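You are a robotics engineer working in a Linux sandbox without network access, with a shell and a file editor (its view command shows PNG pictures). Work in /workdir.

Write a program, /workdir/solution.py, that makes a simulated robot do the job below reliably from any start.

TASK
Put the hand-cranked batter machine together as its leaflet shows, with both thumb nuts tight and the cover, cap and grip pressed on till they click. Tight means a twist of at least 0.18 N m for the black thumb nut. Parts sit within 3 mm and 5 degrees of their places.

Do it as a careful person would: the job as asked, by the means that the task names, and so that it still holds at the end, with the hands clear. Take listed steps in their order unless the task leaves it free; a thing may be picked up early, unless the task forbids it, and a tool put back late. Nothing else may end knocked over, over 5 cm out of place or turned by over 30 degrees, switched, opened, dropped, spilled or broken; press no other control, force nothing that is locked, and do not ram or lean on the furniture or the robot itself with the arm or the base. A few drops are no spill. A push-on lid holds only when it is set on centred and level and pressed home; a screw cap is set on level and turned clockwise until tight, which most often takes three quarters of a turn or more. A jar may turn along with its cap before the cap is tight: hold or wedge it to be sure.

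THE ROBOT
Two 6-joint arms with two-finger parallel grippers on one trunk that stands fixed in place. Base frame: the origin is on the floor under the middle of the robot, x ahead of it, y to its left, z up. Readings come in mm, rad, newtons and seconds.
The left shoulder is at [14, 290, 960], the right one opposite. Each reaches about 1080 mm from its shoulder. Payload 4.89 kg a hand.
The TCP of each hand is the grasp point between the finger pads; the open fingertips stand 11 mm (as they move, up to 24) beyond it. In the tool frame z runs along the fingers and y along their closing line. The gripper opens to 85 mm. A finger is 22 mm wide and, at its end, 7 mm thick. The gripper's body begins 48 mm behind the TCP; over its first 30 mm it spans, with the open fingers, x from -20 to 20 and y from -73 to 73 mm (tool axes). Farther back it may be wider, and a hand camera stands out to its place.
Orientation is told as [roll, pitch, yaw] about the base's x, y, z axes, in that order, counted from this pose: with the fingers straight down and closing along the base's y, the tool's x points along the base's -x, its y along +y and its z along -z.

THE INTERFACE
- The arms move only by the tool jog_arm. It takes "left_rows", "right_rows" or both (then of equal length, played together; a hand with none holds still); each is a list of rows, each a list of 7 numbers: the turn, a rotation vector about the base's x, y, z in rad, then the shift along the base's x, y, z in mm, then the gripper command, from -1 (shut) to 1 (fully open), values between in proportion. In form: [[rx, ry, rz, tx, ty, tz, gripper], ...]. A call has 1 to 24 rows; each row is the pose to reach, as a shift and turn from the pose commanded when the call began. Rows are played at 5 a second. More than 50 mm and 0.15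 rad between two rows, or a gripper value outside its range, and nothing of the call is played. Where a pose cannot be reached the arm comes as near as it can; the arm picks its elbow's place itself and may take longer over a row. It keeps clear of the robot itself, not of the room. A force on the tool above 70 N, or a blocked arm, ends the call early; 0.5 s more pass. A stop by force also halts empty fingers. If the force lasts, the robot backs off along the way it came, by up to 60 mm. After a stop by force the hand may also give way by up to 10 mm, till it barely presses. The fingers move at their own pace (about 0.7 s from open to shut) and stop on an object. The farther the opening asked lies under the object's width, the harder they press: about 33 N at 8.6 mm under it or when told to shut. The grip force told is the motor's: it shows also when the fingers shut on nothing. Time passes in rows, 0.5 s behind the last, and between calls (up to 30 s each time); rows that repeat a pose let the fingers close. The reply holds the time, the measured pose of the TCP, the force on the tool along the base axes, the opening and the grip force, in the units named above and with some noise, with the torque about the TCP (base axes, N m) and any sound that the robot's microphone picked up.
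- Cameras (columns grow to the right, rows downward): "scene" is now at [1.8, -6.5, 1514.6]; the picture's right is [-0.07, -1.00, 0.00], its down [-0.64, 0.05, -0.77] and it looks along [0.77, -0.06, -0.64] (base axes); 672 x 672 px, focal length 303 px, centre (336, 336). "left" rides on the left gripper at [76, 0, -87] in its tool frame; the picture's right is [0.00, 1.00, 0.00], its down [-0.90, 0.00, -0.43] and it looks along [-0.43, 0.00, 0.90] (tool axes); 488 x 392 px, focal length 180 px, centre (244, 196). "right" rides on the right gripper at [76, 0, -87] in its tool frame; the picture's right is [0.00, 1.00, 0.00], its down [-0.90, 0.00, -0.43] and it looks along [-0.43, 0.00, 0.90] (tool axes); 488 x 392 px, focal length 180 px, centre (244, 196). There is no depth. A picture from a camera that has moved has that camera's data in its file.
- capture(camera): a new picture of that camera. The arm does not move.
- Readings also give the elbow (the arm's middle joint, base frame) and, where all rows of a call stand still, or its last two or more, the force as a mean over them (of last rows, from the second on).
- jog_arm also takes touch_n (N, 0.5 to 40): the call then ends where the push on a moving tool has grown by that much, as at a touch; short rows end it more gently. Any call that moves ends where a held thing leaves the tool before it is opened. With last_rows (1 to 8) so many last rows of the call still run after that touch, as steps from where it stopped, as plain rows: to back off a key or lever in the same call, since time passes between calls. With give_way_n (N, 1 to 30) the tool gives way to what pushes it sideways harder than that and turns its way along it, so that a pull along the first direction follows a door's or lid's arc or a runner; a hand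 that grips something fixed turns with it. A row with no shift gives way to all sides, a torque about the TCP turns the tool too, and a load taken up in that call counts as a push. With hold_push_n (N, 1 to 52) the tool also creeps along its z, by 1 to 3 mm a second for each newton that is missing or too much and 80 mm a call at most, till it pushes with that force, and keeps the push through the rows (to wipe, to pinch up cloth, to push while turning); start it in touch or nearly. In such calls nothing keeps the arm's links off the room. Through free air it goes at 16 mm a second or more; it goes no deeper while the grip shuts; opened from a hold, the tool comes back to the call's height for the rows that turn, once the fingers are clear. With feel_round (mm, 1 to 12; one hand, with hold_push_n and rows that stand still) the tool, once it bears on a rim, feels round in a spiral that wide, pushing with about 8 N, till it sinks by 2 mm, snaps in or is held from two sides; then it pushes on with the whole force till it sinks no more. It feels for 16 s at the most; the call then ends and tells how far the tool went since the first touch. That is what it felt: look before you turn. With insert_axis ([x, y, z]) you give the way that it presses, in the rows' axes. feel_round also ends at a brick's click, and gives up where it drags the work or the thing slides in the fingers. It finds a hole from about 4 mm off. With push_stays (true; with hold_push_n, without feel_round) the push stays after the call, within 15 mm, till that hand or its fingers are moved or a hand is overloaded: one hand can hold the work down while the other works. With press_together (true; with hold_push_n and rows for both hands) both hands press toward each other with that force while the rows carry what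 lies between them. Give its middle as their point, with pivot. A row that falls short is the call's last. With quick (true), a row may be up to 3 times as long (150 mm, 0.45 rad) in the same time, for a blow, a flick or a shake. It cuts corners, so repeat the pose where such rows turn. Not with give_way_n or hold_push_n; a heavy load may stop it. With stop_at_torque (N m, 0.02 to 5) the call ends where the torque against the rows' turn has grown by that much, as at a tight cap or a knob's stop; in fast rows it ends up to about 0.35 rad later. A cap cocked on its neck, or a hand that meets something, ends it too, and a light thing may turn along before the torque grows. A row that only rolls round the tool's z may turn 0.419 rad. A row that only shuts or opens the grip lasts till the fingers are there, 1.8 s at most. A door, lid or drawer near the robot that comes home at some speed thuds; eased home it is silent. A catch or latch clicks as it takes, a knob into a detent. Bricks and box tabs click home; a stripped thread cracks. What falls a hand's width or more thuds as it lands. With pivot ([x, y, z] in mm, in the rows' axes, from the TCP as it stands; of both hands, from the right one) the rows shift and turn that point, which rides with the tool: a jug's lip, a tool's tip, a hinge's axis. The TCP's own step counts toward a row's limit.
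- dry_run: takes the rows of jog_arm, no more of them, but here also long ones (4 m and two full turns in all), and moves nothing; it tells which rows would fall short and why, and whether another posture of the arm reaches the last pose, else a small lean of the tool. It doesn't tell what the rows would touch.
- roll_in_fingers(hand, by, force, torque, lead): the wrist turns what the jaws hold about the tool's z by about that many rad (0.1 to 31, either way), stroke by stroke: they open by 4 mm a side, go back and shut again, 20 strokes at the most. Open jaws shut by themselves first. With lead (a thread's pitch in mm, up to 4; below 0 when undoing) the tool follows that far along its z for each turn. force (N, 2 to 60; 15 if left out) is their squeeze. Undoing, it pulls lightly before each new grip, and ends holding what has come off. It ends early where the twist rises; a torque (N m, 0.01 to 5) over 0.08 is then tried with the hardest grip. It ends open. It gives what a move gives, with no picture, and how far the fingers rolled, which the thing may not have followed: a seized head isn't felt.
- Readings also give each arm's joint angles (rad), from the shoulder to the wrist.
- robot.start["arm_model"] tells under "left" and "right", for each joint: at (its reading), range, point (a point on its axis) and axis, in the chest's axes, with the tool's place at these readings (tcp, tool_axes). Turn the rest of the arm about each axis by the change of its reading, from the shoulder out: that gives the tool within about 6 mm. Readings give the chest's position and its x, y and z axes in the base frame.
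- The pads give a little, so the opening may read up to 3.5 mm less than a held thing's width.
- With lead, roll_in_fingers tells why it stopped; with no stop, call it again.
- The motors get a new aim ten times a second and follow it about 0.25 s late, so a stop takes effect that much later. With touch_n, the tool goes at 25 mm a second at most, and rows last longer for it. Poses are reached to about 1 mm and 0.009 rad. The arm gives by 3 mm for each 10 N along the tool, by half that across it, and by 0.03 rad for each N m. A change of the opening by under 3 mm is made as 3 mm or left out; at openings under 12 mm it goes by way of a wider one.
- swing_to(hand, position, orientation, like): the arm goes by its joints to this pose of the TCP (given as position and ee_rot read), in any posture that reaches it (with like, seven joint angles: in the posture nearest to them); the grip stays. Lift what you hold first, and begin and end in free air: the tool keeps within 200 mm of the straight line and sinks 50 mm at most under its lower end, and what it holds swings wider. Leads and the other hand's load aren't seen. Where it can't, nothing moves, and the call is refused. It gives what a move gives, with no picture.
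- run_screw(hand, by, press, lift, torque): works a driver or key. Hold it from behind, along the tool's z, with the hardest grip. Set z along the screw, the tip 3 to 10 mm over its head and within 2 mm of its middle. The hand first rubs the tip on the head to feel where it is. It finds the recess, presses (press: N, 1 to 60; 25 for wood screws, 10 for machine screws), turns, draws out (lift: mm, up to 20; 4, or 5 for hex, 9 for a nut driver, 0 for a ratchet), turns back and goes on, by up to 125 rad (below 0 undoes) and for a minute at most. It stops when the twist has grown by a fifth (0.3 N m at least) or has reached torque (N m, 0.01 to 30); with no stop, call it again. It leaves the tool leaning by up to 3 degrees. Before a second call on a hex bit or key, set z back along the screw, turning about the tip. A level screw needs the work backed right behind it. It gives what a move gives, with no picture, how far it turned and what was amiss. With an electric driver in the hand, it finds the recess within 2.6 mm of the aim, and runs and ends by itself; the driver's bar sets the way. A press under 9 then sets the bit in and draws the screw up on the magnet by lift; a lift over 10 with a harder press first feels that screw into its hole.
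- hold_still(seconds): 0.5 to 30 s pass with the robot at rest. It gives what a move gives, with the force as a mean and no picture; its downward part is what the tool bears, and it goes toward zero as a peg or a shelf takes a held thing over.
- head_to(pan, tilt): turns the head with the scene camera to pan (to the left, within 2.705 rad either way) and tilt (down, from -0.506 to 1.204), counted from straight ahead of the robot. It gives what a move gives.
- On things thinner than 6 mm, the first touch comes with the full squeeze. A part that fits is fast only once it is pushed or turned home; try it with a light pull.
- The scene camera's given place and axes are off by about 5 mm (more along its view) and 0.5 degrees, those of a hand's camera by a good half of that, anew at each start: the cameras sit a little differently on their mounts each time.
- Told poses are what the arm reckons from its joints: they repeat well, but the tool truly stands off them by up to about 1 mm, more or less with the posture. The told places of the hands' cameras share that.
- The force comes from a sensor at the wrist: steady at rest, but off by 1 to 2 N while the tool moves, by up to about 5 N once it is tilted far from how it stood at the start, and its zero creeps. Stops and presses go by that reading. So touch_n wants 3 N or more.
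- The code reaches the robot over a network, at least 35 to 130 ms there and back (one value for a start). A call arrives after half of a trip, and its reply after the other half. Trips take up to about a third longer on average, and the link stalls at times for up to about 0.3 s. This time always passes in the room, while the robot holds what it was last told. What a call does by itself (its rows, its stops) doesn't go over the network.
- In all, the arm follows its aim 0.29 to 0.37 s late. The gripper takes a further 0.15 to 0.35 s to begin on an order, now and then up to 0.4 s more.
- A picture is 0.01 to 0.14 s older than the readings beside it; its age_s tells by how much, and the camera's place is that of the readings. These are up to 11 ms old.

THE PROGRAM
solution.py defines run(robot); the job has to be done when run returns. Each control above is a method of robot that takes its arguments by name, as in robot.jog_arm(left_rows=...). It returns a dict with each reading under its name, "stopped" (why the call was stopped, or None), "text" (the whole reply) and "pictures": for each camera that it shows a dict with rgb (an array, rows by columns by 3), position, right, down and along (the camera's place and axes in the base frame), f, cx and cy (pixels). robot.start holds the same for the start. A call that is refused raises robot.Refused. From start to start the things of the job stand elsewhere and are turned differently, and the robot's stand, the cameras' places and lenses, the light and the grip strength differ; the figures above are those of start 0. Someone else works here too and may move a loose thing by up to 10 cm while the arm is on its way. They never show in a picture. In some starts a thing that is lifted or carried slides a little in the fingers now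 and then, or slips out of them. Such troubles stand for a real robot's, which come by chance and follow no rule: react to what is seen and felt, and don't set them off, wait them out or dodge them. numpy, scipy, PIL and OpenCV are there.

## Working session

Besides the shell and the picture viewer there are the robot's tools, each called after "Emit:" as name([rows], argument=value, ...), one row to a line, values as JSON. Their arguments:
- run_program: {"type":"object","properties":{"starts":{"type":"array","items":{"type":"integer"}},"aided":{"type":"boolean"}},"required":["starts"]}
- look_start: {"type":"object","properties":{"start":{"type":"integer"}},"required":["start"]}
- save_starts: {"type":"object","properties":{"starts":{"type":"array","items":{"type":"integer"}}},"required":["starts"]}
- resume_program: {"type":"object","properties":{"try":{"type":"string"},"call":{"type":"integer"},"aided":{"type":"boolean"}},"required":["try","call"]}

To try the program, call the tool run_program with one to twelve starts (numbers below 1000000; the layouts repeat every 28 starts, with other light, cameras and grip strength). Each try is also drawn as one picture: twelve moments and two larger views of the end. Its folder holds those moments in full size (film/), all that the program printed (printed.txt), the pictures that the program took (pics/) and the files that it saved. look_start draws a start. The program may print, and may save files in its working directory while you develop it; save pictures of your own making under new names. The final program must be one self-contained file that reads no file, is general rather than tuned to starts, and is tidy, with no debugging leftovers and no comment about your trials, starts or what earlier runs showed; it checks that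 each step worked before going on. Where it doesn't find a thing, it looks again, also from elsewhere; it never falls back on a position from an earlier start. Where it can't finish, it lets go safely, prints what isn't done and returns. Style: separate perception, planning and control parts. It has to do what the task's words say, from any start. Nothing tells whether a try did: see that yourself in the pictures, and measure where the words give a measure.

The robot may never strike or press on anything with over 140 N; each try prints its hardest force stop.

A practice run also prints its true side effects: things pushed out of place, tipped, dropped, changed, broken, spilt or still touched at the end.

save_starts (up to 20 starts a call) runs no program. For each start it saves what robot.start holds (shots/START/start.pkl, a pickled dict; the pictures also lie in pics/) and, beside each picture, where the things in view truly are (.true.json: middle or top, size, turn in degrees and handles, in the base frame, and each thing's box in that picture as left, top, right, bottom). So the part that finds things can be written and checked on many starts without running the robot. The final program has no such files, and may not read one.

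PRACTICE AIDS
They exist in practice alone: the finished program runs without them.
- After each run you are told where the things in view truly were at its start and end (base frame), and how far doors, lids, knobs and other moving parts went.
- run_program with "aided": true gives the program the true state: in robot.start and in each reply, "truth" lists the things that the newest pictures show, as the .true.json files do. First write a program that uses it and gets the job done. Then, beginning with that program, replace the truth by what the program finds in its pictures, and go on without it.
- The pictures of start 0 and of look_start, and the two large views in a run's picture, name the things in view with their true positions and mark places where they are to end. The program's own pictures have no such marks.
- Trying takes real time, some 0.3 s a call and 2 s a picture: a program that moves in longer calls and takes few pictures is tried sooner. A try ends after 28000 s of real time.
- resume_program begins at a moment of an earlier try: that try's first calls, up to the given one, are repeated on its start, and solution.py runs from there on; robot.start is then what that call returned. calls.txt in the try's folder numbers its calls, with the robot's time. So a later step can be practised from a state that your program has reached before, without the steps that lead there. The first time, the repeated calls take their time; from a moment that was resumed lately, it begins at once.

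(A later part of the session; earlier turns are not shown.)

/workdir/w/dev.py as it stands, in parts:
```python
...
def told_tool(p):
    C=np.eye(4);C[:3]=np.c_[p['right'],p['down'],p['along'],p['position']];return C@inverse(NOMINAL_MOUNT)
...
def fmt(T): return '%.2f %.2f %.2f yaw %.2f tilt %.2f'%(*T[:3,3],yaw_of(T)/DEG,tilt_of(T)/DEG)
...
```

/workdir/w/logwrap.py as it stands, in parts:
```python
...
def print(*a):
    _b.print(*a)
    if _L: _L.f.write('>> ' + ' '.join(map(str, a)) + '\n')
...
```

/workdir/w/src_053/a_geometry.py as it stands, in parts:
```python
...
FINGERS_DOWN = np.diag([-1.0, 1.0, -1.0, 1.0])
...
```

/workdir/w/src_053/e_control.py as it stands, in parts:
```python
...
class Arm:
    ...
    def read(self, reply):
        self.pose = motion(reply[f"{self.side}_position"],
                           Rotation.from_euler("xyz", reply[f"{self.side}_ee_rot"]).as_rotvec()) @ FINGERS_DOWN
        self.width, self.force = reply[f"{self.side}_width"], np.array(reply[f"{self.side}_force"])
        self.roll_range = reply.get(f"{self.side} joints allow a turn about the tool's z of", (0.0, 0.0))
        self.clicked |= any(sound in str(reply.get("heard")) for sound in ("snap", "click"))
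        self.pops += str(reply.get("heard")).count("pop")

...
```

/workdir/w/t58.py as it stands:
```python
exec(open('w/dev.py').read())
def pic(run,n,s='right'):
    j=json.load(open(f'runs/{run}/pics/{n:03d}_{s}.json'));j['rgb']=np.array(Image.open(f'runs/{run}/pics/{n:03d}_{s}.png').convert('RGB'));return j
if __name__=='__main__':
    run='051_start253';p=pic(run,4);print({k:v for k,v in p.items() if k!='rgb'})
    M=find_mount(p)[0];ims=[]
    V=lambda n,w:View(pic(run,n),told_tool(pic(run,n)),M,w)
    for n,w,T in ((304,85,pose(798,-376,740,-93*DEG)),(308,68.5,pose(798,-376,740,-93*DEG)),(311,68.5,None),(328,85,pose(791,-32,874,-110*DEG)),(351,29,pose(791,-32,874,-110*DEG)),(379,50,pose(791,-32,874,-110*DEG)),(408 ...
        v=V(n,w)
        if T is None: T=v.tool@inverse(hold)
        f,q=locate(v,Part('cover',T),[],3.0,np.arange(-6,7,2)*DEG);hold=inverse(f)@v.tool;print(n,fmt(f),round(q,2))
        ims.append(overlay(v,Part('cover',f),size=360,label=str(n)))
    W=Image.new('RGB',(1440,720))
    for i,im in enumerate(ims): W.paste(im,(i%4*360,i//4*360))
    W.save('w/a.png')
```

View /workdir/w/a.png

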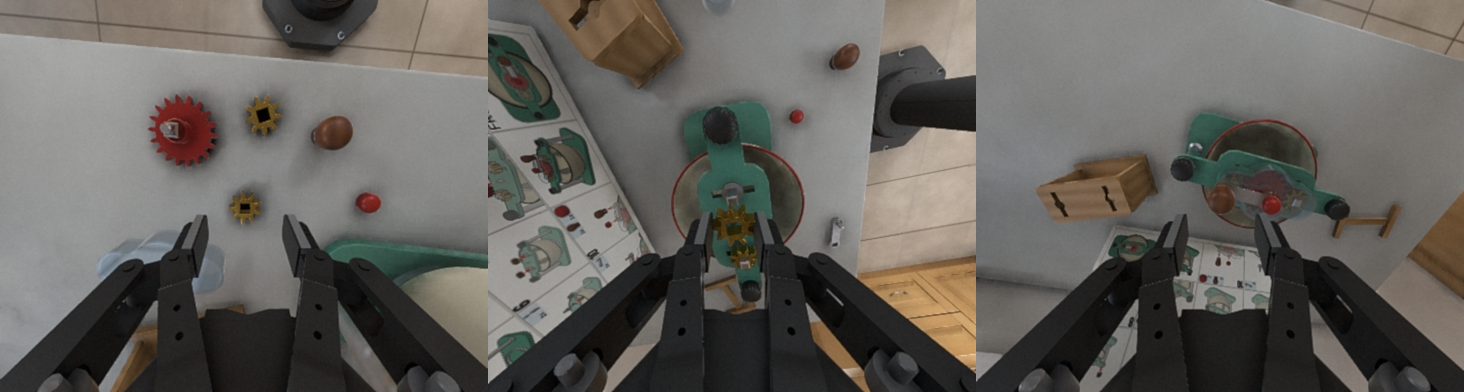

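Emit:
run_program(starts=[271,272,273,274,275,276,277,278,279,280,282,290])

```text
start 271: the program ran to its end; ended at 724 s after 339 calls; force stops 0; side effects: none; picture: runs/053_start271/film.png
truly, at the start (base frame, mm): batter machine stand middle [769.0, -47.0, 813.0], turned -88.0 degrees; enamel batter bowl middle [688.0, 264.0, 786.0], turned -90.0 degrees; gear bridge middle [896.0, 234.0, 762.0], turned -97.0 degrees; paddle beater middle [886.0, -288.0, 809.0], turned -84.0 degrees; small gear middle [621.0, -197.0, 746.0], turned -112.0 degrees; paddle beater middle [894.0, -368.0, 809.0], turned -84.0 degrees; small gear middle [713.0, -222.0, 746.0], turned -93.0 degrees; large gear middle [638.0, -282.0, 764.0], turned -82.0 degrees; crank arm middle [659.0, 81.0, 755.0], turned -85.0 degrees; black thumb nut middle [627.0, -6.0, 748.0], turned -85.0 degrees; black thumb nut middle [625.0, -77.0, 748.0], turned -84.0 degrees; gear cover middle [733.0, -332.0, 754.0], turned -96.0 degrees; red hub cap middle [919.0, -192.0, 747.0], turned -61.0 degrees; wooden crank grip middle [662.0, -137.0, 758.0], turned -69.0 degrees; beater holder middle [890.0, -328.0, 792.0], turned -84.0 degrees
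truly, at the end (base frame, mm): batter machine stand middle [769.0, -47.0, 813.0], turned -88.0 degrees; enamel batter bowl middle [769.0, -49.0, 802.0], turned -148.0 degrees; gear bridge middle [770.0, -48.0, 874.0], turned -88.0 degrees; paddle beater middle [769.0, -7.0, 839.0], turned -88.0 degrees; small gear middle [773.0, -89.0, 883.0], turned -88.0 degrees; paddle beater middle [772.0, -88.0, 839.0], turned -88.0 degrees; small gear middle [769.0, -7.0, 883.0], turned 92.0 degrees; large gear middle [770.0, -49.0, 899.0], turned -88.0 degrees; crank arm middle [771.0, -75.0, 918.0], turned -88.0 degrees; black thumb nut middle [766.0, 56.0, 882.0], turned -52.0 degrees; black thumb nut middle [773.0, -151.0, 882.0], turned -43.0 degrees; gear cover middle [770.0, -48.0, 888.0], turned -88.0 degrees; red hub cap middle [770.0, -49.0, 922.0], turned 16.0 degrees; wooden crank grip middle [772.0, -104.0, 930.0], turned -58.0 degrees
The batter machine is together.

start 272: the program ran to its end; ended at 716 s after 343 calls; force stops 0; side effects: none; picture: runs/053_start272/film.png
truly, at the start (base frame, mm): batter machine stand middle [772.0, -39.0, 813.0], turned -101.0 degrees; enamel batter bowl middle [706.0, 267.0, 786.0], turned -85.0 degrees; gear bridge middle [912.0, 278.0, 762.0], turned -83.0 degrees; paddle beater middle [892.0, -321.0, 809.0], turned -77.0 degrees; small gear middle [613.0, -175.0, 746.0], turned -86.0 degrees; paddle beater middle [911.0, -400.0, 809.0], turned -77.0 degrees; small gear middle [730.0, -219.0, 746.0], turned -90.0 degrees; large gear middle [682.0, -287.0, 764.0], turned -98.0 degrees; crank arm middle [621.0, 89.0, 755.0], turned -80.0 degrees; black thumb nut middle [636.0, 15.0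, 748.0], turned -99.0 degrees; black thumb nut middle [625.0, -78.0, 748.0], turned -80.0 degrees; gear cover middle [769.0, -345.0, 754.0], turned -89.0 degrees; wooden crank grip middle [627.0, -128.0, 758.0], turned -89.0 degrees; beater holder middle [901.0, -360.0, 792.0], turned -77.0 degrees
truly, at the end (base frame, mm): batter machine stand middle [772.0, -39.0, 813.0], turned -101.0 degrees; enamel batter bowl middle [771.0, -39.0, 802.0], turned -136.0 degrees; gear bridge middle [772.0, -40.0, 874.0], turned -101.0 degrees; paddle beater middle [780.0, 0.0, 839.0], turned -101.0 degrees; small gear middle [765.0, -80.0, 883.0], turned -100.0 degrees; paddle beater middle [765.0, -79.0, 839.0], turned -101.0 degrees; small gear middle [780.0, 0.0, 883.0], turned 79.0 degrees; large gear middle [772.0, -40.0, 899.0], turned -101.0 degrees; crank arm middle [767.0, -66.0, 918.0], turned -101.0 degrees; black thumb nut middle [792.0, 63.0, 882.0], turned -72.0 degrees; black thumb nut middle [752.0, -141.0, 882.0], turned -155.0 degrees; gear cover middle [772.0, -40.0, 888.0], turned -101.0 degrees; red hub cap middle [772.0, -40.0, 922.0], turned -163.0 degrees; wooden crank grip middle [761.0, -94.0, 930.0], turned -86.0 degrees
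The batter machine is together.

start 273: the program ran to its end; ended at 1273 s after 410 calls; force stops 0; side effects: none; picture: runs/053_start273/film.png
truly, at the start (base frame, mm): batter machine stand middle [758.0, -26.0, 813.0], turned -86.0 degrees; enamel batter bowl middle [694.0, 258.0, 786.0], turned -85.0 degrees; gear bridge middle [866.0, 255.0, 762.0], turned -91.0 degrees; paddle beater middle [895.0, -250.0, 809.0], turned -74.0 degrees; small gear middle [668.0, -199.0, 746.0], turned -67.0 degrees; paddle beater middle [917.0, -328.0, 809.0], turned -74.0 degrees; small gear middle [731.0, -218.0, 746.0], turned -73.0 degrees; large gear middle [679.0, -290.0, 764.0], turned -91.0 degrees; crank arm middle [625.0, 116.0, 755.0], turned -74.0 degrees; black thumb nut middle [625.0, -8.0, 748.0], turned -87.0 degrees; black thumb nut middle [624.0, -64.0, 748.0], turned -89.0 degrees; gear cover middle [791.0, -335.0, 754.0], turned -92.0 degrees; red hub cap middle [778.0, -235.0, 747.0], turned -81.0 degrees; wooden crank grip middle [618.0, -108.0, 758.0], turned -82.0 degrees
truly, at the end (base frame, mm): batter machine stand middle [758.0, -26.0, 813.0], turned -86.0 degrees; enamel batter bowl middle [758.0, -27.0, 802.0], turned -125.0 degrees; gear bridge middle [759.0, -26.0, 874.0], turned -86.0 degrees; paddle beater middle [952.0, -231.0, 752.0], turned 16.0 degrees; small gear middle [668.0, -199.0, 746.0], turned -67.0 degrees; paddle beater middle [917.0, -327.0, 809.0], turned -74.0 degrees; small gear middle [731.0, -218.0, 746.0], turned -73.0 degrees; large gear middle [679.0, -290.0, 764.0], turned -91.0 degrees; crank arm middle [625.0, 116.0, 755.0], turned -74.0 degrees; black thumb nut middle [751.0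, 78.0, 882.0], turned -68.0 degrees; black thumb nut middle [766.0, -129.0, 882.0], turned -159.0 degrees; gear cover middle [791.0, -335.0, 754.0], turned -92.0 degrees; red hub cap middle [778.0, -235.0, 747.0], turned -81.0 degrees; wooden crank grip middle [618.0, -108.0, 758.0], turned -82.0 degrees
left beater: the hand can't set it in as it is held
left beater: it isn't where it was
left beater: it isn't where it was
left beater: it isn't where it was
left beater: it isn't where it was
left beater: it isn't where it was
left beater: it isn't where it was
left beater: it isn't where it was
Stopped: the left beater failed 8 times
Not done: left beater, right beater, left small gear, right small gear, large gear, cover, crank, cap, grip

start 274: the program ran to its end; ended at 830 s after 369 calls; force stops 0; side effects: none; picture: runs/053_start274/film.png
truly, at the start (base frame, mm): batter machine stand middle [784.0, -32.0, 813.0], turned -106.0 degrees; enamel batter bowl middle [678.0, 212.0, 786.0], turned -86.0 degrees; gear bridge middle [854.0, 269.0, 762.0], turned -88.0 degrees; paddle beater middle [902.0, -357.0, 809.0], turned -104.0 degrees; small gear middle [649.0, -240.0, 746.0], turned -111.0 degrees; paddle beater middle [883.0, -436.0, 809.0], turned -104.0 degrees; small gear middle [749.0, -230.0, 746.0], turned -101.0 degrees; large gear middle [672.0, -319.0, 764.0], turned -82.0 degrees; crank arm middle [650.0, 72.0, 755.0], turned -83.0 degrees; black thumb nut middle [653.0, -3.0, 748.0], turned -94.0 degrees; black thumb nut middle [621.0, -77.0, 748.0], turned -96.0 degrees; gear cover middle [769.0, -339.0, 754.0], turned -88.0 degrees; red hub cap middle [835.0, -227.0, 747.0], turned -114.0 degrees; wooden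 crank grip middle [653.0, -152.0, 758.0], turned -116.0 degrees; beater holder middle [893.0, -397.0, 792.0], turned -104.0 degrees; samovar urn middle [786.0, -695.0, 796.0], turned -90.0 degrees
truly, at the end (base frame, mm): batter machine stand middle [784.0, -32.0, 813.0], turned -105.0 degrees; enamel batter bowl middle [785.0, -31.0, 802.0], turned -66.0 degrees; gear bridge middle [785.0, -32.0, 874.0], turned -105.0 degrees; paddle beater middle [796.0, 7.0, 839.0], turned -106.0 degrees; small gear middle [774.0, -71.0, 883.0], turned -105.0 degrees; paddle beater middle [774.0, -71.0, 839.0], turned -105.0 degrees; small gear middle [796.0, 7.0, 883.0], turned 75.0 degrees; large gear middle [785.0, -33.0, 899.0], turned -105.0 degrees; crank arm middle [778.0, -58.0, 918.0], turned -105.0 degrees; black thumb nut middle [812.0, 68.0, 882.0], turned -52.0 degrees; black thumb nut middle [757.0, -132.0, 882.0], turned -87.0 degrees; gear cover middle [785.0, -32.0, 888.0], turned -105.0 degrees; red hub cap middle [784.0, -33.0, 922.0], turned -66.0 degrees; wooden crank grip middle [770.0, -86.0, 930.0], turned -118.0 degrees; beater holder middle [893.0, -396.0, 792.0], turned -104.0 degrees
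cap: the fingers didn't close on it as they should
The batter machine is together.

start 275: the program ran to its end; ended at 698 s after 341 calls; force stops 0; side effects: none; picture: runs/053_start275/film.png
truly, at the start (base frame, mm): batter machine stand middle [818.0, -52.0, 813.0], turned -97.0 degrees; enamel batter bowl middle [692.0, 268.0, 786.0], turned -79.0 degrees; gear bridge middle [888.0, 231.0, 762.0], turned -87.0 degrees; paddle beater middle [930.0, -347.0, 809.0], turned -70.0 degrees; small gear middle [628.0, -216.0, 746.0], turned -109.0 degrees; paddle beater middle [957.0, -423.0, 809.0], turned -70.0 degrees; small gear middle [761.0, -214.0, 746.0], turned -86.0 degrees; large gear middle [659.0, -308.0, 764.0], turned -96.0 degrees; crank arm middle [620.0, 88.0, 755.0], turned -75.0 degrees; black thumb nut middle [633.0, 0.0, 748.0], turned -113.0 degrees; black thumb nut middle [667.0, -73.0, 748.0], turned -111.0 degrees; gear cover middle [764.0, -335.0, 754.0], turned -108.0 degrees; red hub cap middle [678.0, -236.0, 747.0], turned -68.0 degrees; wooden crank grip middle [617.0, -54.0, 758.0], turned -78.0 degrees; beater holder middle [944.0, -385.0, 792.0], turned -70.0 degrees
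truly, at the end (base frame, mm): batter machine stand middle [818.0, -52.0, 813.0], turned -97.0 degrees; enamel batter bowl middle [818.0, -52.0, 802.0], turned -55.0 degrees; gear bridge middle [819.0, -53.0, 874.0], turned -96.0 degrees; paddle beater middle [823.0, -12.0, 839.0], turned -96.0 degrees; small gear middle [814.0, -93.0, 883.0], turned -97.0 degrees; small gear middle [823.0, -12.0, 883.0], turned 84.0 degrees; large gear middle [819.0, -53.0, 899.0], turned -97.0 degrees; crank arm middle [816.0, -79.0, 918.0], turned -97.0 degrees; black thumb nut middle [830.0, 51.0, 882.0], turned 152.0 degrees; black thumb nut middle [806.0, -155.0, 882.0], turned -118.0 degrees; gear cover middle [819.0, -53.0, 888.0], turned -96.0 degrees; red hub cap middle [819.0, -53.0, 922.0], turned -105.0 degrees; wooden crank grip middle [812.0, -108.0, 930.0], turned -99.0 degrees
The batter machine is together.

start 276: the program ran to its end; ended at 791 s after 372 calls; force stops 0; side effects: none; picture: runs/053_start276/film.png
truly, at the start (base frame, mm): batter machine stand middle [774.0, -55.0, 813.0], turned -90.0 degrees; enamel batter bowl middle [735.0, 278.0, 786.0], turned -66.0 degrees; gear bridge middle [921.0, 231.0, 762.0], turned -101.0 degrees; paddle beater middle [893.0, -333.0, 809.0], turned -92.0 degrees; small gear middle [647.0, -200.0, 746.0], turned -110.0 degrees; paddle beater middle [890.0, -414.0, 809.0], turned -92.0 degrees; small gear middle [855.0, -237.0, 746.0], turned -60.0 degrees; large gear middle [654.0, -307.0, 764.0], turned -89.0 degrees; crank arm middle [669.0, 72.0, 755.0], turned -87.0 degrees; black thumb nut middle [610.0, 47.0, 748.0], turned -101.0 degrees; black thumb nut middle [638.0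, -48.0, 748.0], turned -79.0 degrees; gear cover middle [761.0, -349.0, 754.0], turned -97.0 degrees; wooden crank grip middle [618.0, -117.0, 758.0], turned -82.0 degrees; beater holder middle [892.0, -373.0, 792.0], turned -92.0 degrees; samovar urn middle [786.0, -695.0, 796.0], turned -90.0 degrees; vent ring middle [670.0, -770.0, 752.0], turned -90.0 degrees
truly, at the end (base frame, mm): batter machine stand middle [774.0, -55.0, 813.0], turned -90.0 degrees; enamel batter bowl middle [774.0, -56.0, 802.0], turned -126.0 degrees; gear bridge middle [774.0, -55.0, 874.0], turned -90.0 degrees; paddle beater middle [774.0, -14.0, 839.0], turned -91.0 degrees; small gear middle [774.0, -13.0, 883.0], turned 90.0 degrees; paddle beater middle [774.0, -95.0, 839.0], turned -90.0 degrees; small gear middle [774.0, -96.0, 883.0], turned -88.0 degrees; large gear middle [774.0, -56.0, 899.0], turned -91.0 degrees; crank arm middle [773.0, -82.0, 918.0], turned -91.0 degrees; black thumb nut middle [775.0, 49.0, 882.0], turned -118.0 degrees; black thumb nut middle [773.0, -159.0, 882.0], turned -71.0 degrees; gear cover middle [774.0, -55.0, 888.0], turned -90.0 degrees; red hub cap middle [774.0, -56.0, 922.0], turned -130.0 degrees; wooden crank grip middle [773.0, -111.0, 930.0], turned -83.0 degrees; beater holder middle [892.0, -373.0, 792.0], turned -92.0 degrees
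right small gear: it slipped out of the fingers
The batter machine is together.

start 277: the program ran to its end; ended at 777 s after 355 calls; force stops 0; side effects: none; picture: runs/053_start277/film.png
truly, at the start (base frame, mm): batter machine stand middle [750.0, -15.0, 813.0], turned -94.0 degrees; enamel batter bowl middle [720.0, 243.0, 786.0], turned -113.0 degrees; gear bridge middle [897.0, 223.0, 762.0], turned -92.0 degrees; paddle beater middle [959.0, -353.0, 809.0], turned -103.0 degrees; small gear middle [643.0, -222.0, 746.0], turned -68.0 degrees; paddle beater middle [941.0, -432.0, 809.0], turned -103.0 degrees; small gear middle [749.0, -220.0, 746.0], turned -103.0 degrees; large gear middle [662.0, -309.0, 764.0], turned -83.0 degrees; crank arm middle [606.0, 78.0, 755.0], turned -90.0 degrees; black thumb nut middle [627.0, -3.0, 748.0], turned -100.0 degrees; black thumb nut middle [645.0, -83.0, 748.0], turned -88.0 degrees; gear cover middle [756.0, -349.0, 754.0], turned -88.0 degrees; red hub cap middle [876.0, -215.0, 747.0], turned -56.0 degrees; wooden crank grip middle [631.0, -133.0, 758.0], turned -99.0 degrees
truly, at the end (base frame, mm): batter machine stand middle [750.0, -15.0, 813.0], turned -94.0 degrees; enamel batter bowl middle [750.0, -16.0, 802.0], turned -147.0 degrees; gear bridge middle [750.0, -15.0, 874.0], turned -94.0 degrees; paddle beater middle [754.0, 25.0, 839.0], turned -95.0 degrees; small gear middle [747.0, -57.0, 883.0], turned -93.0 degrees; paddle beater middle [747.0, -56.0, 839.0], turned -93.0 degrees; small gear middle [754.0, 26.0, 883.0], turned 85.0 degrees; large gear middle [750.0, -16.0, 899.0], turned -95.0 degrees; crank arm middle [748.0, -42.0, 918.0], turned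 -95.0 degrees; black thumb nut middle [758.0, 88.0, 882.0], turned -127.0 degrees; black thumb nut middle [742.0, -119.0, 882.0], turned -123.0 degrees; gear cover middle [750.0, -15.0, 888.0], turned -95.0 degrees; red hub cap middle [750.0, -16.0, 922.0], turned -106.0 degrees; wooden crank grip middle [746.0, -71.0, 930.0], turned -81.0 degrees
The batter machine is together.

start 278: the program ran to its end; ended at 809 s after 373 calls; force stops 0; side effects: none; picture: runs/053_start278/film.png
truly, at the start (base frame, mm): batter machine stand middle [785.0, -40.0, 813.0], turned -87.0 degrees; enamel batter bowl middle [714.0, 263.0, 786.0], turned -105.0 degrees; gear bridge middle [928.0, 237.0, 762.0], turned -95.0 degrees; paddle beater middle [886.0, -351.0, 809.0], turned -62.0 degrees; small gear middle [657.0, -257.0, 746.0], turned -123.0 degrees; paddle beater middle [924.0, -422.0, 809.0], turned -62.0 degrees; small gear middle [722.0, -203.0, 746.0], turned -82.0 degrees; large gear middle [647.0, -339.0, 764.0], turned -111.0 degrees; crank arm middle [644.0, 80.0, 755.0], turned -123.0 degrees; black thumb nut middle [641.0, 2.0, 748.0], turned -76.0 degrees; black thumb nut middle [681.0, -47.0, 748.0], turned -96.0 degrees; gear cover middle [761.0, -354.0, 754.0], turned -114.0 degrees; red hub cap middle [794.0, -256.0, 747.0], turned -90.0 degrees; wooden crank grip middle [647.0, -129.0, 758.0], turned -103.0 degrees; beater holder middle [905.0, -386.0, 792.0], turned -62.0 degrees; samovar urn middle [786.0, -695.0, 796.0], turned -90.0 degrees
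truly, at the end (base frame, mm): batter machine stand middle [785.0, -40.0, 813.0], turned -87.0 degrees; enamel batter bowl middle [784.0, -41.0, 802.0], turned -160.0 degrees; gear bridge middle [785.0, -39.0, 874.0], turned -87.0 degrees; paddle beater middle [783.0, 1.0, 839.0], turned -87.0 degrees; small gear middle [788.0, -80.0, 883.0], turned -87.0 degrees; paddle beater middle [788.0, -80.0, 839.0], turned -87.0 degrees; small gear middle [784.0, 1.0, 883.0], turned 94.0 degrees; large gear middle [785.0, -40.0, 899.0], turned -87.0 degrees; crank arm middle [786.0, -67.0, 918.0], turned -87.0 degrees; black thumb nut middle [790.0, -144.0, 882.0], turned -117.0 degrees; black thumb nut middle [780.0, 64.0, 882.0], turned -93.0 degrees; gear cover middle [785.0, -39.0, 888.0], turned -87.0 degrees; red hub cap middle [785.0, -41.0, 922.0], turned -109.0 degrees; wooden crank grip middle [788.0, -96.0, 930.0], turned -98.0 degrees
cap: the fingers didn't close on it as they should
The batter machine is together.

start 279: the program ran to its end; ended at 744 s after 348 calls; force stops 0; side effects: none; picture: runs/053_start279/film.png
truly, at the start (base frame, mm): batter machine stand middle [822.0, -41.0, 813.0], turned -74.0 degrees; enamel batter bowl middle [731.0, 268.0, 786.0], turned -82.0 degrees; gear bridge middle [932.0, 240.0, 762.0], turned -84.0 degrees; paddle beater middle [980.0, -291.0, 809.0], turned -95.0 degrees; small gear middle [653.0, -264.0, 746.0], turned -99.0 degrees; paddle beater middle [972.0, -372.0, 809.0], turned -95.0 degrees; small gear middle [689.0, -198.0, 746.0], turned -117.0 degrees; large gear middle [685.0, -347.0, 764.0], turned -75.0 degrees; crank arm middle [690.0, 66.0, 755.0], turned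 -94.0 degrees; black thumb nut middle [620.0, 64.0, 748.0], turned -86.0 degrees; black thumb nut middle [650.0, -60.0, 748.0], turned -72.0 degrees; gear cover middle [798.0, -344.0, 754.0], turned -102.0 degrees; red hub cap middle [795.0, -239.0, 747.0], turned -74.0 degrees; wooden crank grip middle [636.0, -187.0, 758.0], turned -109.0 degrees; samovar urn middle [786.0, -695.0, 796.0], turned -90.0 degrees; beater holder middle [976.0, -331.0, 792.0], turned -95.0 degrees
truly, at the end (base frame, mm): batter machine stand middle [822.0, -41.0, 813.0], turned -74.0 degrees; enamel batter bowl middle [821.0, -42.0, 802.0], turned -153.0 degrees; gear bridge middle [822.0, -42.0, 874.0], turned -74.0 degrees; paddle beater middle [811.0, -3.0, 839.0], turned -74.0 degrees; small gear middle [834.0, -81.0, 883.0], turned -73.0 degrees; paddle beater middle [834.0, -81.0, 839.0], turned -73.0 degrees; small gear middle [811.0, -2.0, 883.0], turned 106.0 degrees; large gear middle [823.0, -42.0, 899.0], turned -74.0 degrees; crank arm middle [830.0, -67.0, 918.0], turned -75.0 degrees; black thumb nut middle [793.0, 59.0, 882.0], turned -53.0 degrees; black thumb nut middle [851.0, -141.0, 882.0], turned -71.0 degrees; gear cover middle [822.0, -42.0, 888.0], turned -72.0 degrees; red hub cap middle [823.0, -43.0, 922.0], turned -148.0 degrees; wooden crank grip middle [837.0, -95.0, 930.0], turned -107.0 degrees
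The batter machine is together.

start 280: the program ran to its end; ended at 719 s after 346 calls; force stops 0; side effects: none; picture: runs/053_start280/film.png
truly, at the start (base frame, mm): batter machine stand middle [790.0, -27.0, 813.0], turned -84.0 degrees; enamel batter bowl middle [708.0, 271.0, 786.0], turned -113.0 degrees; gear bridge middle [933.0, 213.0, 762.0], turned -92.0 degrees; paddle beater middle [917.0, -322.0, 809.0], turned -112.0 degrees; small gear middle [679.0, -235.0, 746.0], turned -64.0 degrees; paddle beater middle [887.0, -397.0, 809.0], turned -112.0 degrees; small gear middle [853.0, -212.0, 746.0], turned -83.0 degrees; large gear middle [645.0, -322.0, 764.0], turned -113.0 degrees; crank arm middle [658.0, 107.0, 755.0], turned -77.0 degrees; black thumb nut middle [649.0, 5.0, 748.0], turned -107.0 degrees; black thumb nut middle [670.0, -82.0, 748.0], turned -91.0 degrees; gear cover middle [758.0, -367.0, 754.0], turned -90.0 degrees; red hub cap middle [904.0, -98.0, 747.0], turned -92.0 degrees; wooden crank grip middle [658.0, -161.0, 758.0], turned -108.0 degrees
truly, at the end (base frame, mm): batter machine stand middle [790.0, -27.0, 813.0], turned -84.0 degrees; enamel batter bowl middle [790.0, -28.0, 802.0], turned -168.0 degrees; gear bridge middle [790.0, -27.0, 874.0], turned -84.0 degrees; paddle beater middle [785.0, 13.0, 839.0], turned -84.0 degrees; small gear middle [796.0, -68.0, 883.0], turned -83.0 degrees; paddle beater middle [796.0, -67.0, 839.0], turned -84.0 degrees; small gear middle [785.0, 13.0, 883.0], turned 96.0 degrees; large gear middle [790.0, -28.0, 899.0], turned -84.0 degrees; crank arm middle [793.0, -54.0, 918.0], turned -84.0 degrees; black thumb nut middle [779.0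, 77.0, 882.0], turned -99.0 degrees; black thumb nut middle [801.0, -130.0, 882.0], turned -95.0 degrees; gear cover middle [790.0, -27.0, 888.0], turned -84.0 degrees; red hub cap middle [790.0, -28.0, 922.0], turned -176.0 degrees; wooden crank grip middle [796.0, -83.0, 930.0], turned -102.0 degrees
The batter machine is together.

start 282: the program ran to its end; ended at 811 s after 365 calls; force stops 0; side effects: none; picture: runs/053_start282/film.png
truly, at the start (base frame, mm): batter machine stand middle [800.0, -39.0, 813.0], turned -85.0 degrees; enamel batter bowl middle [728.0, 260.0, 786.0], turned -88.0 degrees; gear bridge middle [909.0, 251.0, 762.0], turned -103.0 degrees; paddle beater middle [901.0, -312.0, 809.0], turned -97.0 degrees; small gear middle [668.0, -221.0, 746.0], turned -90.0 degrees; paddle beater middle [892.0, -393.0, 809.0], turned -97.0 degrees; small gear middle [739.0, -236.0, 746.0], turned -96.0 degrees; large gear middle [638.0, -296.0, 764.0], turned -74.0 degrees; crank arm middle [635.0, 121.0, 755.0], turned -110.0 degrees; black thumb nut middle [619.0, 9.0, 748.0], turned -114.0 degrees; black thumb nut middle [676.0, -71.0, 748.0], turned -81.0 degrees; gear cover middle [729.0, -376.0, 754.0], turned -86.0 degrees; red hub cap middle [696.0, -147.0, 747.0], turned -100.0 degrees; wooden crank grip middle [642.0, -154.0, 758.0], turned -114.0 degrees
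truly, at the end (base frame, mm): batter machine stand middle [800.0, -39.0, 813.0], turned -85.0 degrees; enamel batter bowl middle [799.0, -40.0, 802.0], turned -156.0 degrees; gear bridge middle [800.0, -40.0, 874.0], turned -84.0 degrees; paddle beater middle [797.0, 1.0, 839.0], turned -82.0 degrees; small gear middle [804.0, -81.0, 883.0], turned -82.0 degrees; paddle beater middle [804.0, -80.0, 839.0], turned -82.0 degrees; small gear middle [797.0, 2.0, 883.0], turned 98.0 degrees; large gear middle [800.0, -40.0, 899.0], turned -87.0 degrees; crank arm middle [802.0, -66.0, 918.0], turned -87.0 degrees; black thumb nut middle [810.0, -143.0, 882.0], turned -82.0 degrees; black thumb nut middle [790.0, 64.0, 882.0], turned -82.0 degrees; gear cover middle [800.0, -40.0, 888.0], turned -84.0 degrees; red hub cap middle [800.0, -40.0, 922.0], turned -82.0 degrees; wooden crank grip middle [804.0, -95.0, 930.0], turned -147.0 degrees
grip: it isn't where it was
The batter machine is together.

start 290: the program ran to its end; ended at 762 s after 347 calls; force stops 0; side effects: none; picture: runs/053_start290/film.png
truly, at the start (base frame, mm): batter machine stand middle [823.0, -25.0, 813.0], turned -95.0 degrees; enamel batter bowl middle [740.0, 216.0, 786.0], turned -84.0 degrees; gear bridge middle [905.0, 260.0, 762.0], turned -88.0 degrees; paddle beater middle [956.0, -325.0, 809.0], turned -73.0 degrees; small gear middle [704.0, -100.0, 746.0], turned -103.0 degrees; paddle beater middle [980.0, -403.0, 809.0], turned -73.0 degrees; small gear middle [659.0, -233.0, 746.0], turned -97.0 degrees; large gear middle [648.0, -319.0, 764.0], turned -109.0 degrees; crank arm middle [703.0, 68.0, 755.0], turned -69.0 degrees; black thumb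 nut middle [700.0, -33.0, 748.0], turned -70.0 degrees; black thumb nut middle [613.0, 7.0, 748.0], turned -77.0 degrees; gear cover middle [798.0, -344.0, 754.0], turned -75.0 degrees; red hub cap middle [868.0, -204.0, 747.0], turned -78.0 degrees; wooden crank grip middle [653.0, -77.0, 758.0], turned -84.0 degrees; samovar urn middle [786.0, -695.0, 796.0], turned -90.0 degrees; beater holder middle [968.0, -364.0, 792.0], turned -73.0 degrees
truly, at the end (base frame, mm): batter machine stand middle [823.0, -25.0, 813.0], turned -95.0 degrees; enamel batter bowl middle [823.0, -24.0, 802.0], turned -55.0 degrees; gear bridge middle [824.0, -25.0, 874.0], turned -95.0 degrees; paddle beater middle [828.0, 15.0, 839.0], turned -95.0 degrees; small gear middle [829.0, 15.0, 883.0], turned 84.0 degrees; paddle beater middle [821.0, -66.0, 839.0], turned -96.0 degrees; small gear middle [821.0, -66.0, 883.0], turned -95.0 degrees; large gear middle [824.0, -26.0, 899.0], turned -95.0 degrees; crank arm middle [821.0, -52.0, 918.0], turned -95.0 degrees; black thumb nut middle [833.0, 79.0, 882.0], turned -108.0 degrees; black thumb nut middle [813.0, -128.0, 882.0], turned -82.0 degrees; gear cover middle [824.0, -25.0, 888.0], turned -96.0 degrees; red hub cap middle [824.0, -26.0, 922.0], turned -38.0 degrees; wooden crank grip middle [818.0, -81.0, 930.0], turned -90.0 degrees
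The batter machine is together.
```

```bash
cd /workdir && cat > w/t62.py <<'E'
__name__='x';exec(open('w/t58.py').read())
def listing(run,lo,hi):
    out=[]
    for f in sorted(glob.glob(f'runs/{run}/pics/*t.png')):
        n,s=os.path.basename(f)[:-4].split('_');n=int(n)
        if lo<=n<=hi: print(n,s,fmt(told_tool(pic(run,n,s))@FINGERS_DOWN));out.append((n,f))
    return out
def sheet(L,cols=3):
    W=Image.new('RGB',(488*cols,392*-(-len(L)//cols)))
    for i,(n,f) in enumerate(L):
        im=Image.open(f).convert('RGB');ImageDraw.Draw(im).text((3,3),str(n),fill=(255,255,0));W.paste(im,(i%cols*488,i//cols*392))
    W.save('w/a.png')
if len(sys.argv)>3:
    L=listing(sys.argv[1],int(sys.argv[2]),int(sys.argv[3]));sheet(L[:6])
E
python w/t62.py 053_start273 170 240
```

```text
175 right 764.76 -129.43 936.62 yaw 3.46 tilt 0.00
179 right 892.75 -249.89 921.54 yaw 15.96 tilt 10.01
183 right 892.55 -249.64 875.91 yaw 15.94 tilt 9.98
187 right 754.05 13.67 1025.52 yaw 4.40 tilt 10.19
194 right 753.08 12.99 1009.59 yaw 4.31 tilt 12.40
197 right 752.89 14.43 1038.43 yaw 4.32 tilt 12.26
204 right 750.07 13.95 1004.93 yaw 4.33 tilt 26.16
215 right 780.29 -150.42 1030.60 yaw -0.10 tilt 0.25
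217 right 879.79 -349.68 1030.12 yaw -0.07 tilt 0.00
222 left 799.56 19.76 1029.91 yaw -0.12 tilt 0.57
224 left 779.78 199.53 1030.40 yaw -0.14 tilt 0.00
230 right 892.23 -249.70 921.25 yaw 15.53 tilt 9.95
234 right 779.89 -150.53 1030.28 yaw -0.12 tilt 0.23
236 right 880.11 -350.58 1030.10 yaw -0.10 tilt 0.00
239 left 799.41 20.25 1030.32 yaw -0.11 tilt 0.73
```

View /workdir/w/a.png

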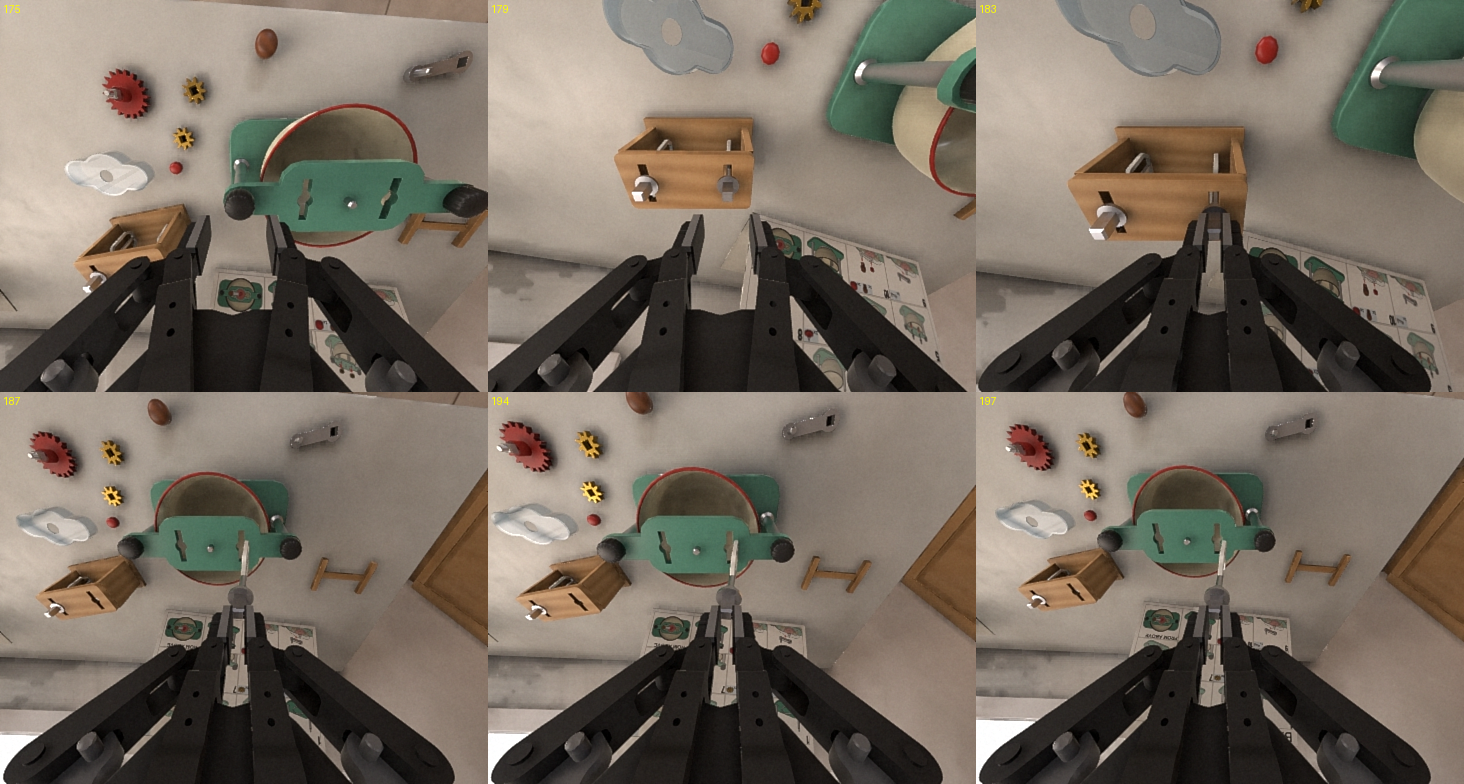

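```bash
cd /workdir && md5sum solution.py w/solution_053.py && wc -l src/*.py && ls runs 2>/dev/null | tail -3; ls
```

```text
0bc13f6abb33aaa386937e82cc6e9eff  solution.py
0bc13f6abb33aaa386937e82cc6e9eff  w/solution_053.py
  314 src/a_geometry.py
  303 src/b_vision.py
  442 src/c_finding.py
  361 src/d_planning.py
  149 src/e_control.py
  374 src/f_job.py
 1943 total
053_start280
053_start282
053_start290
pics
runs
shots
solution.py
src
start0
w
```

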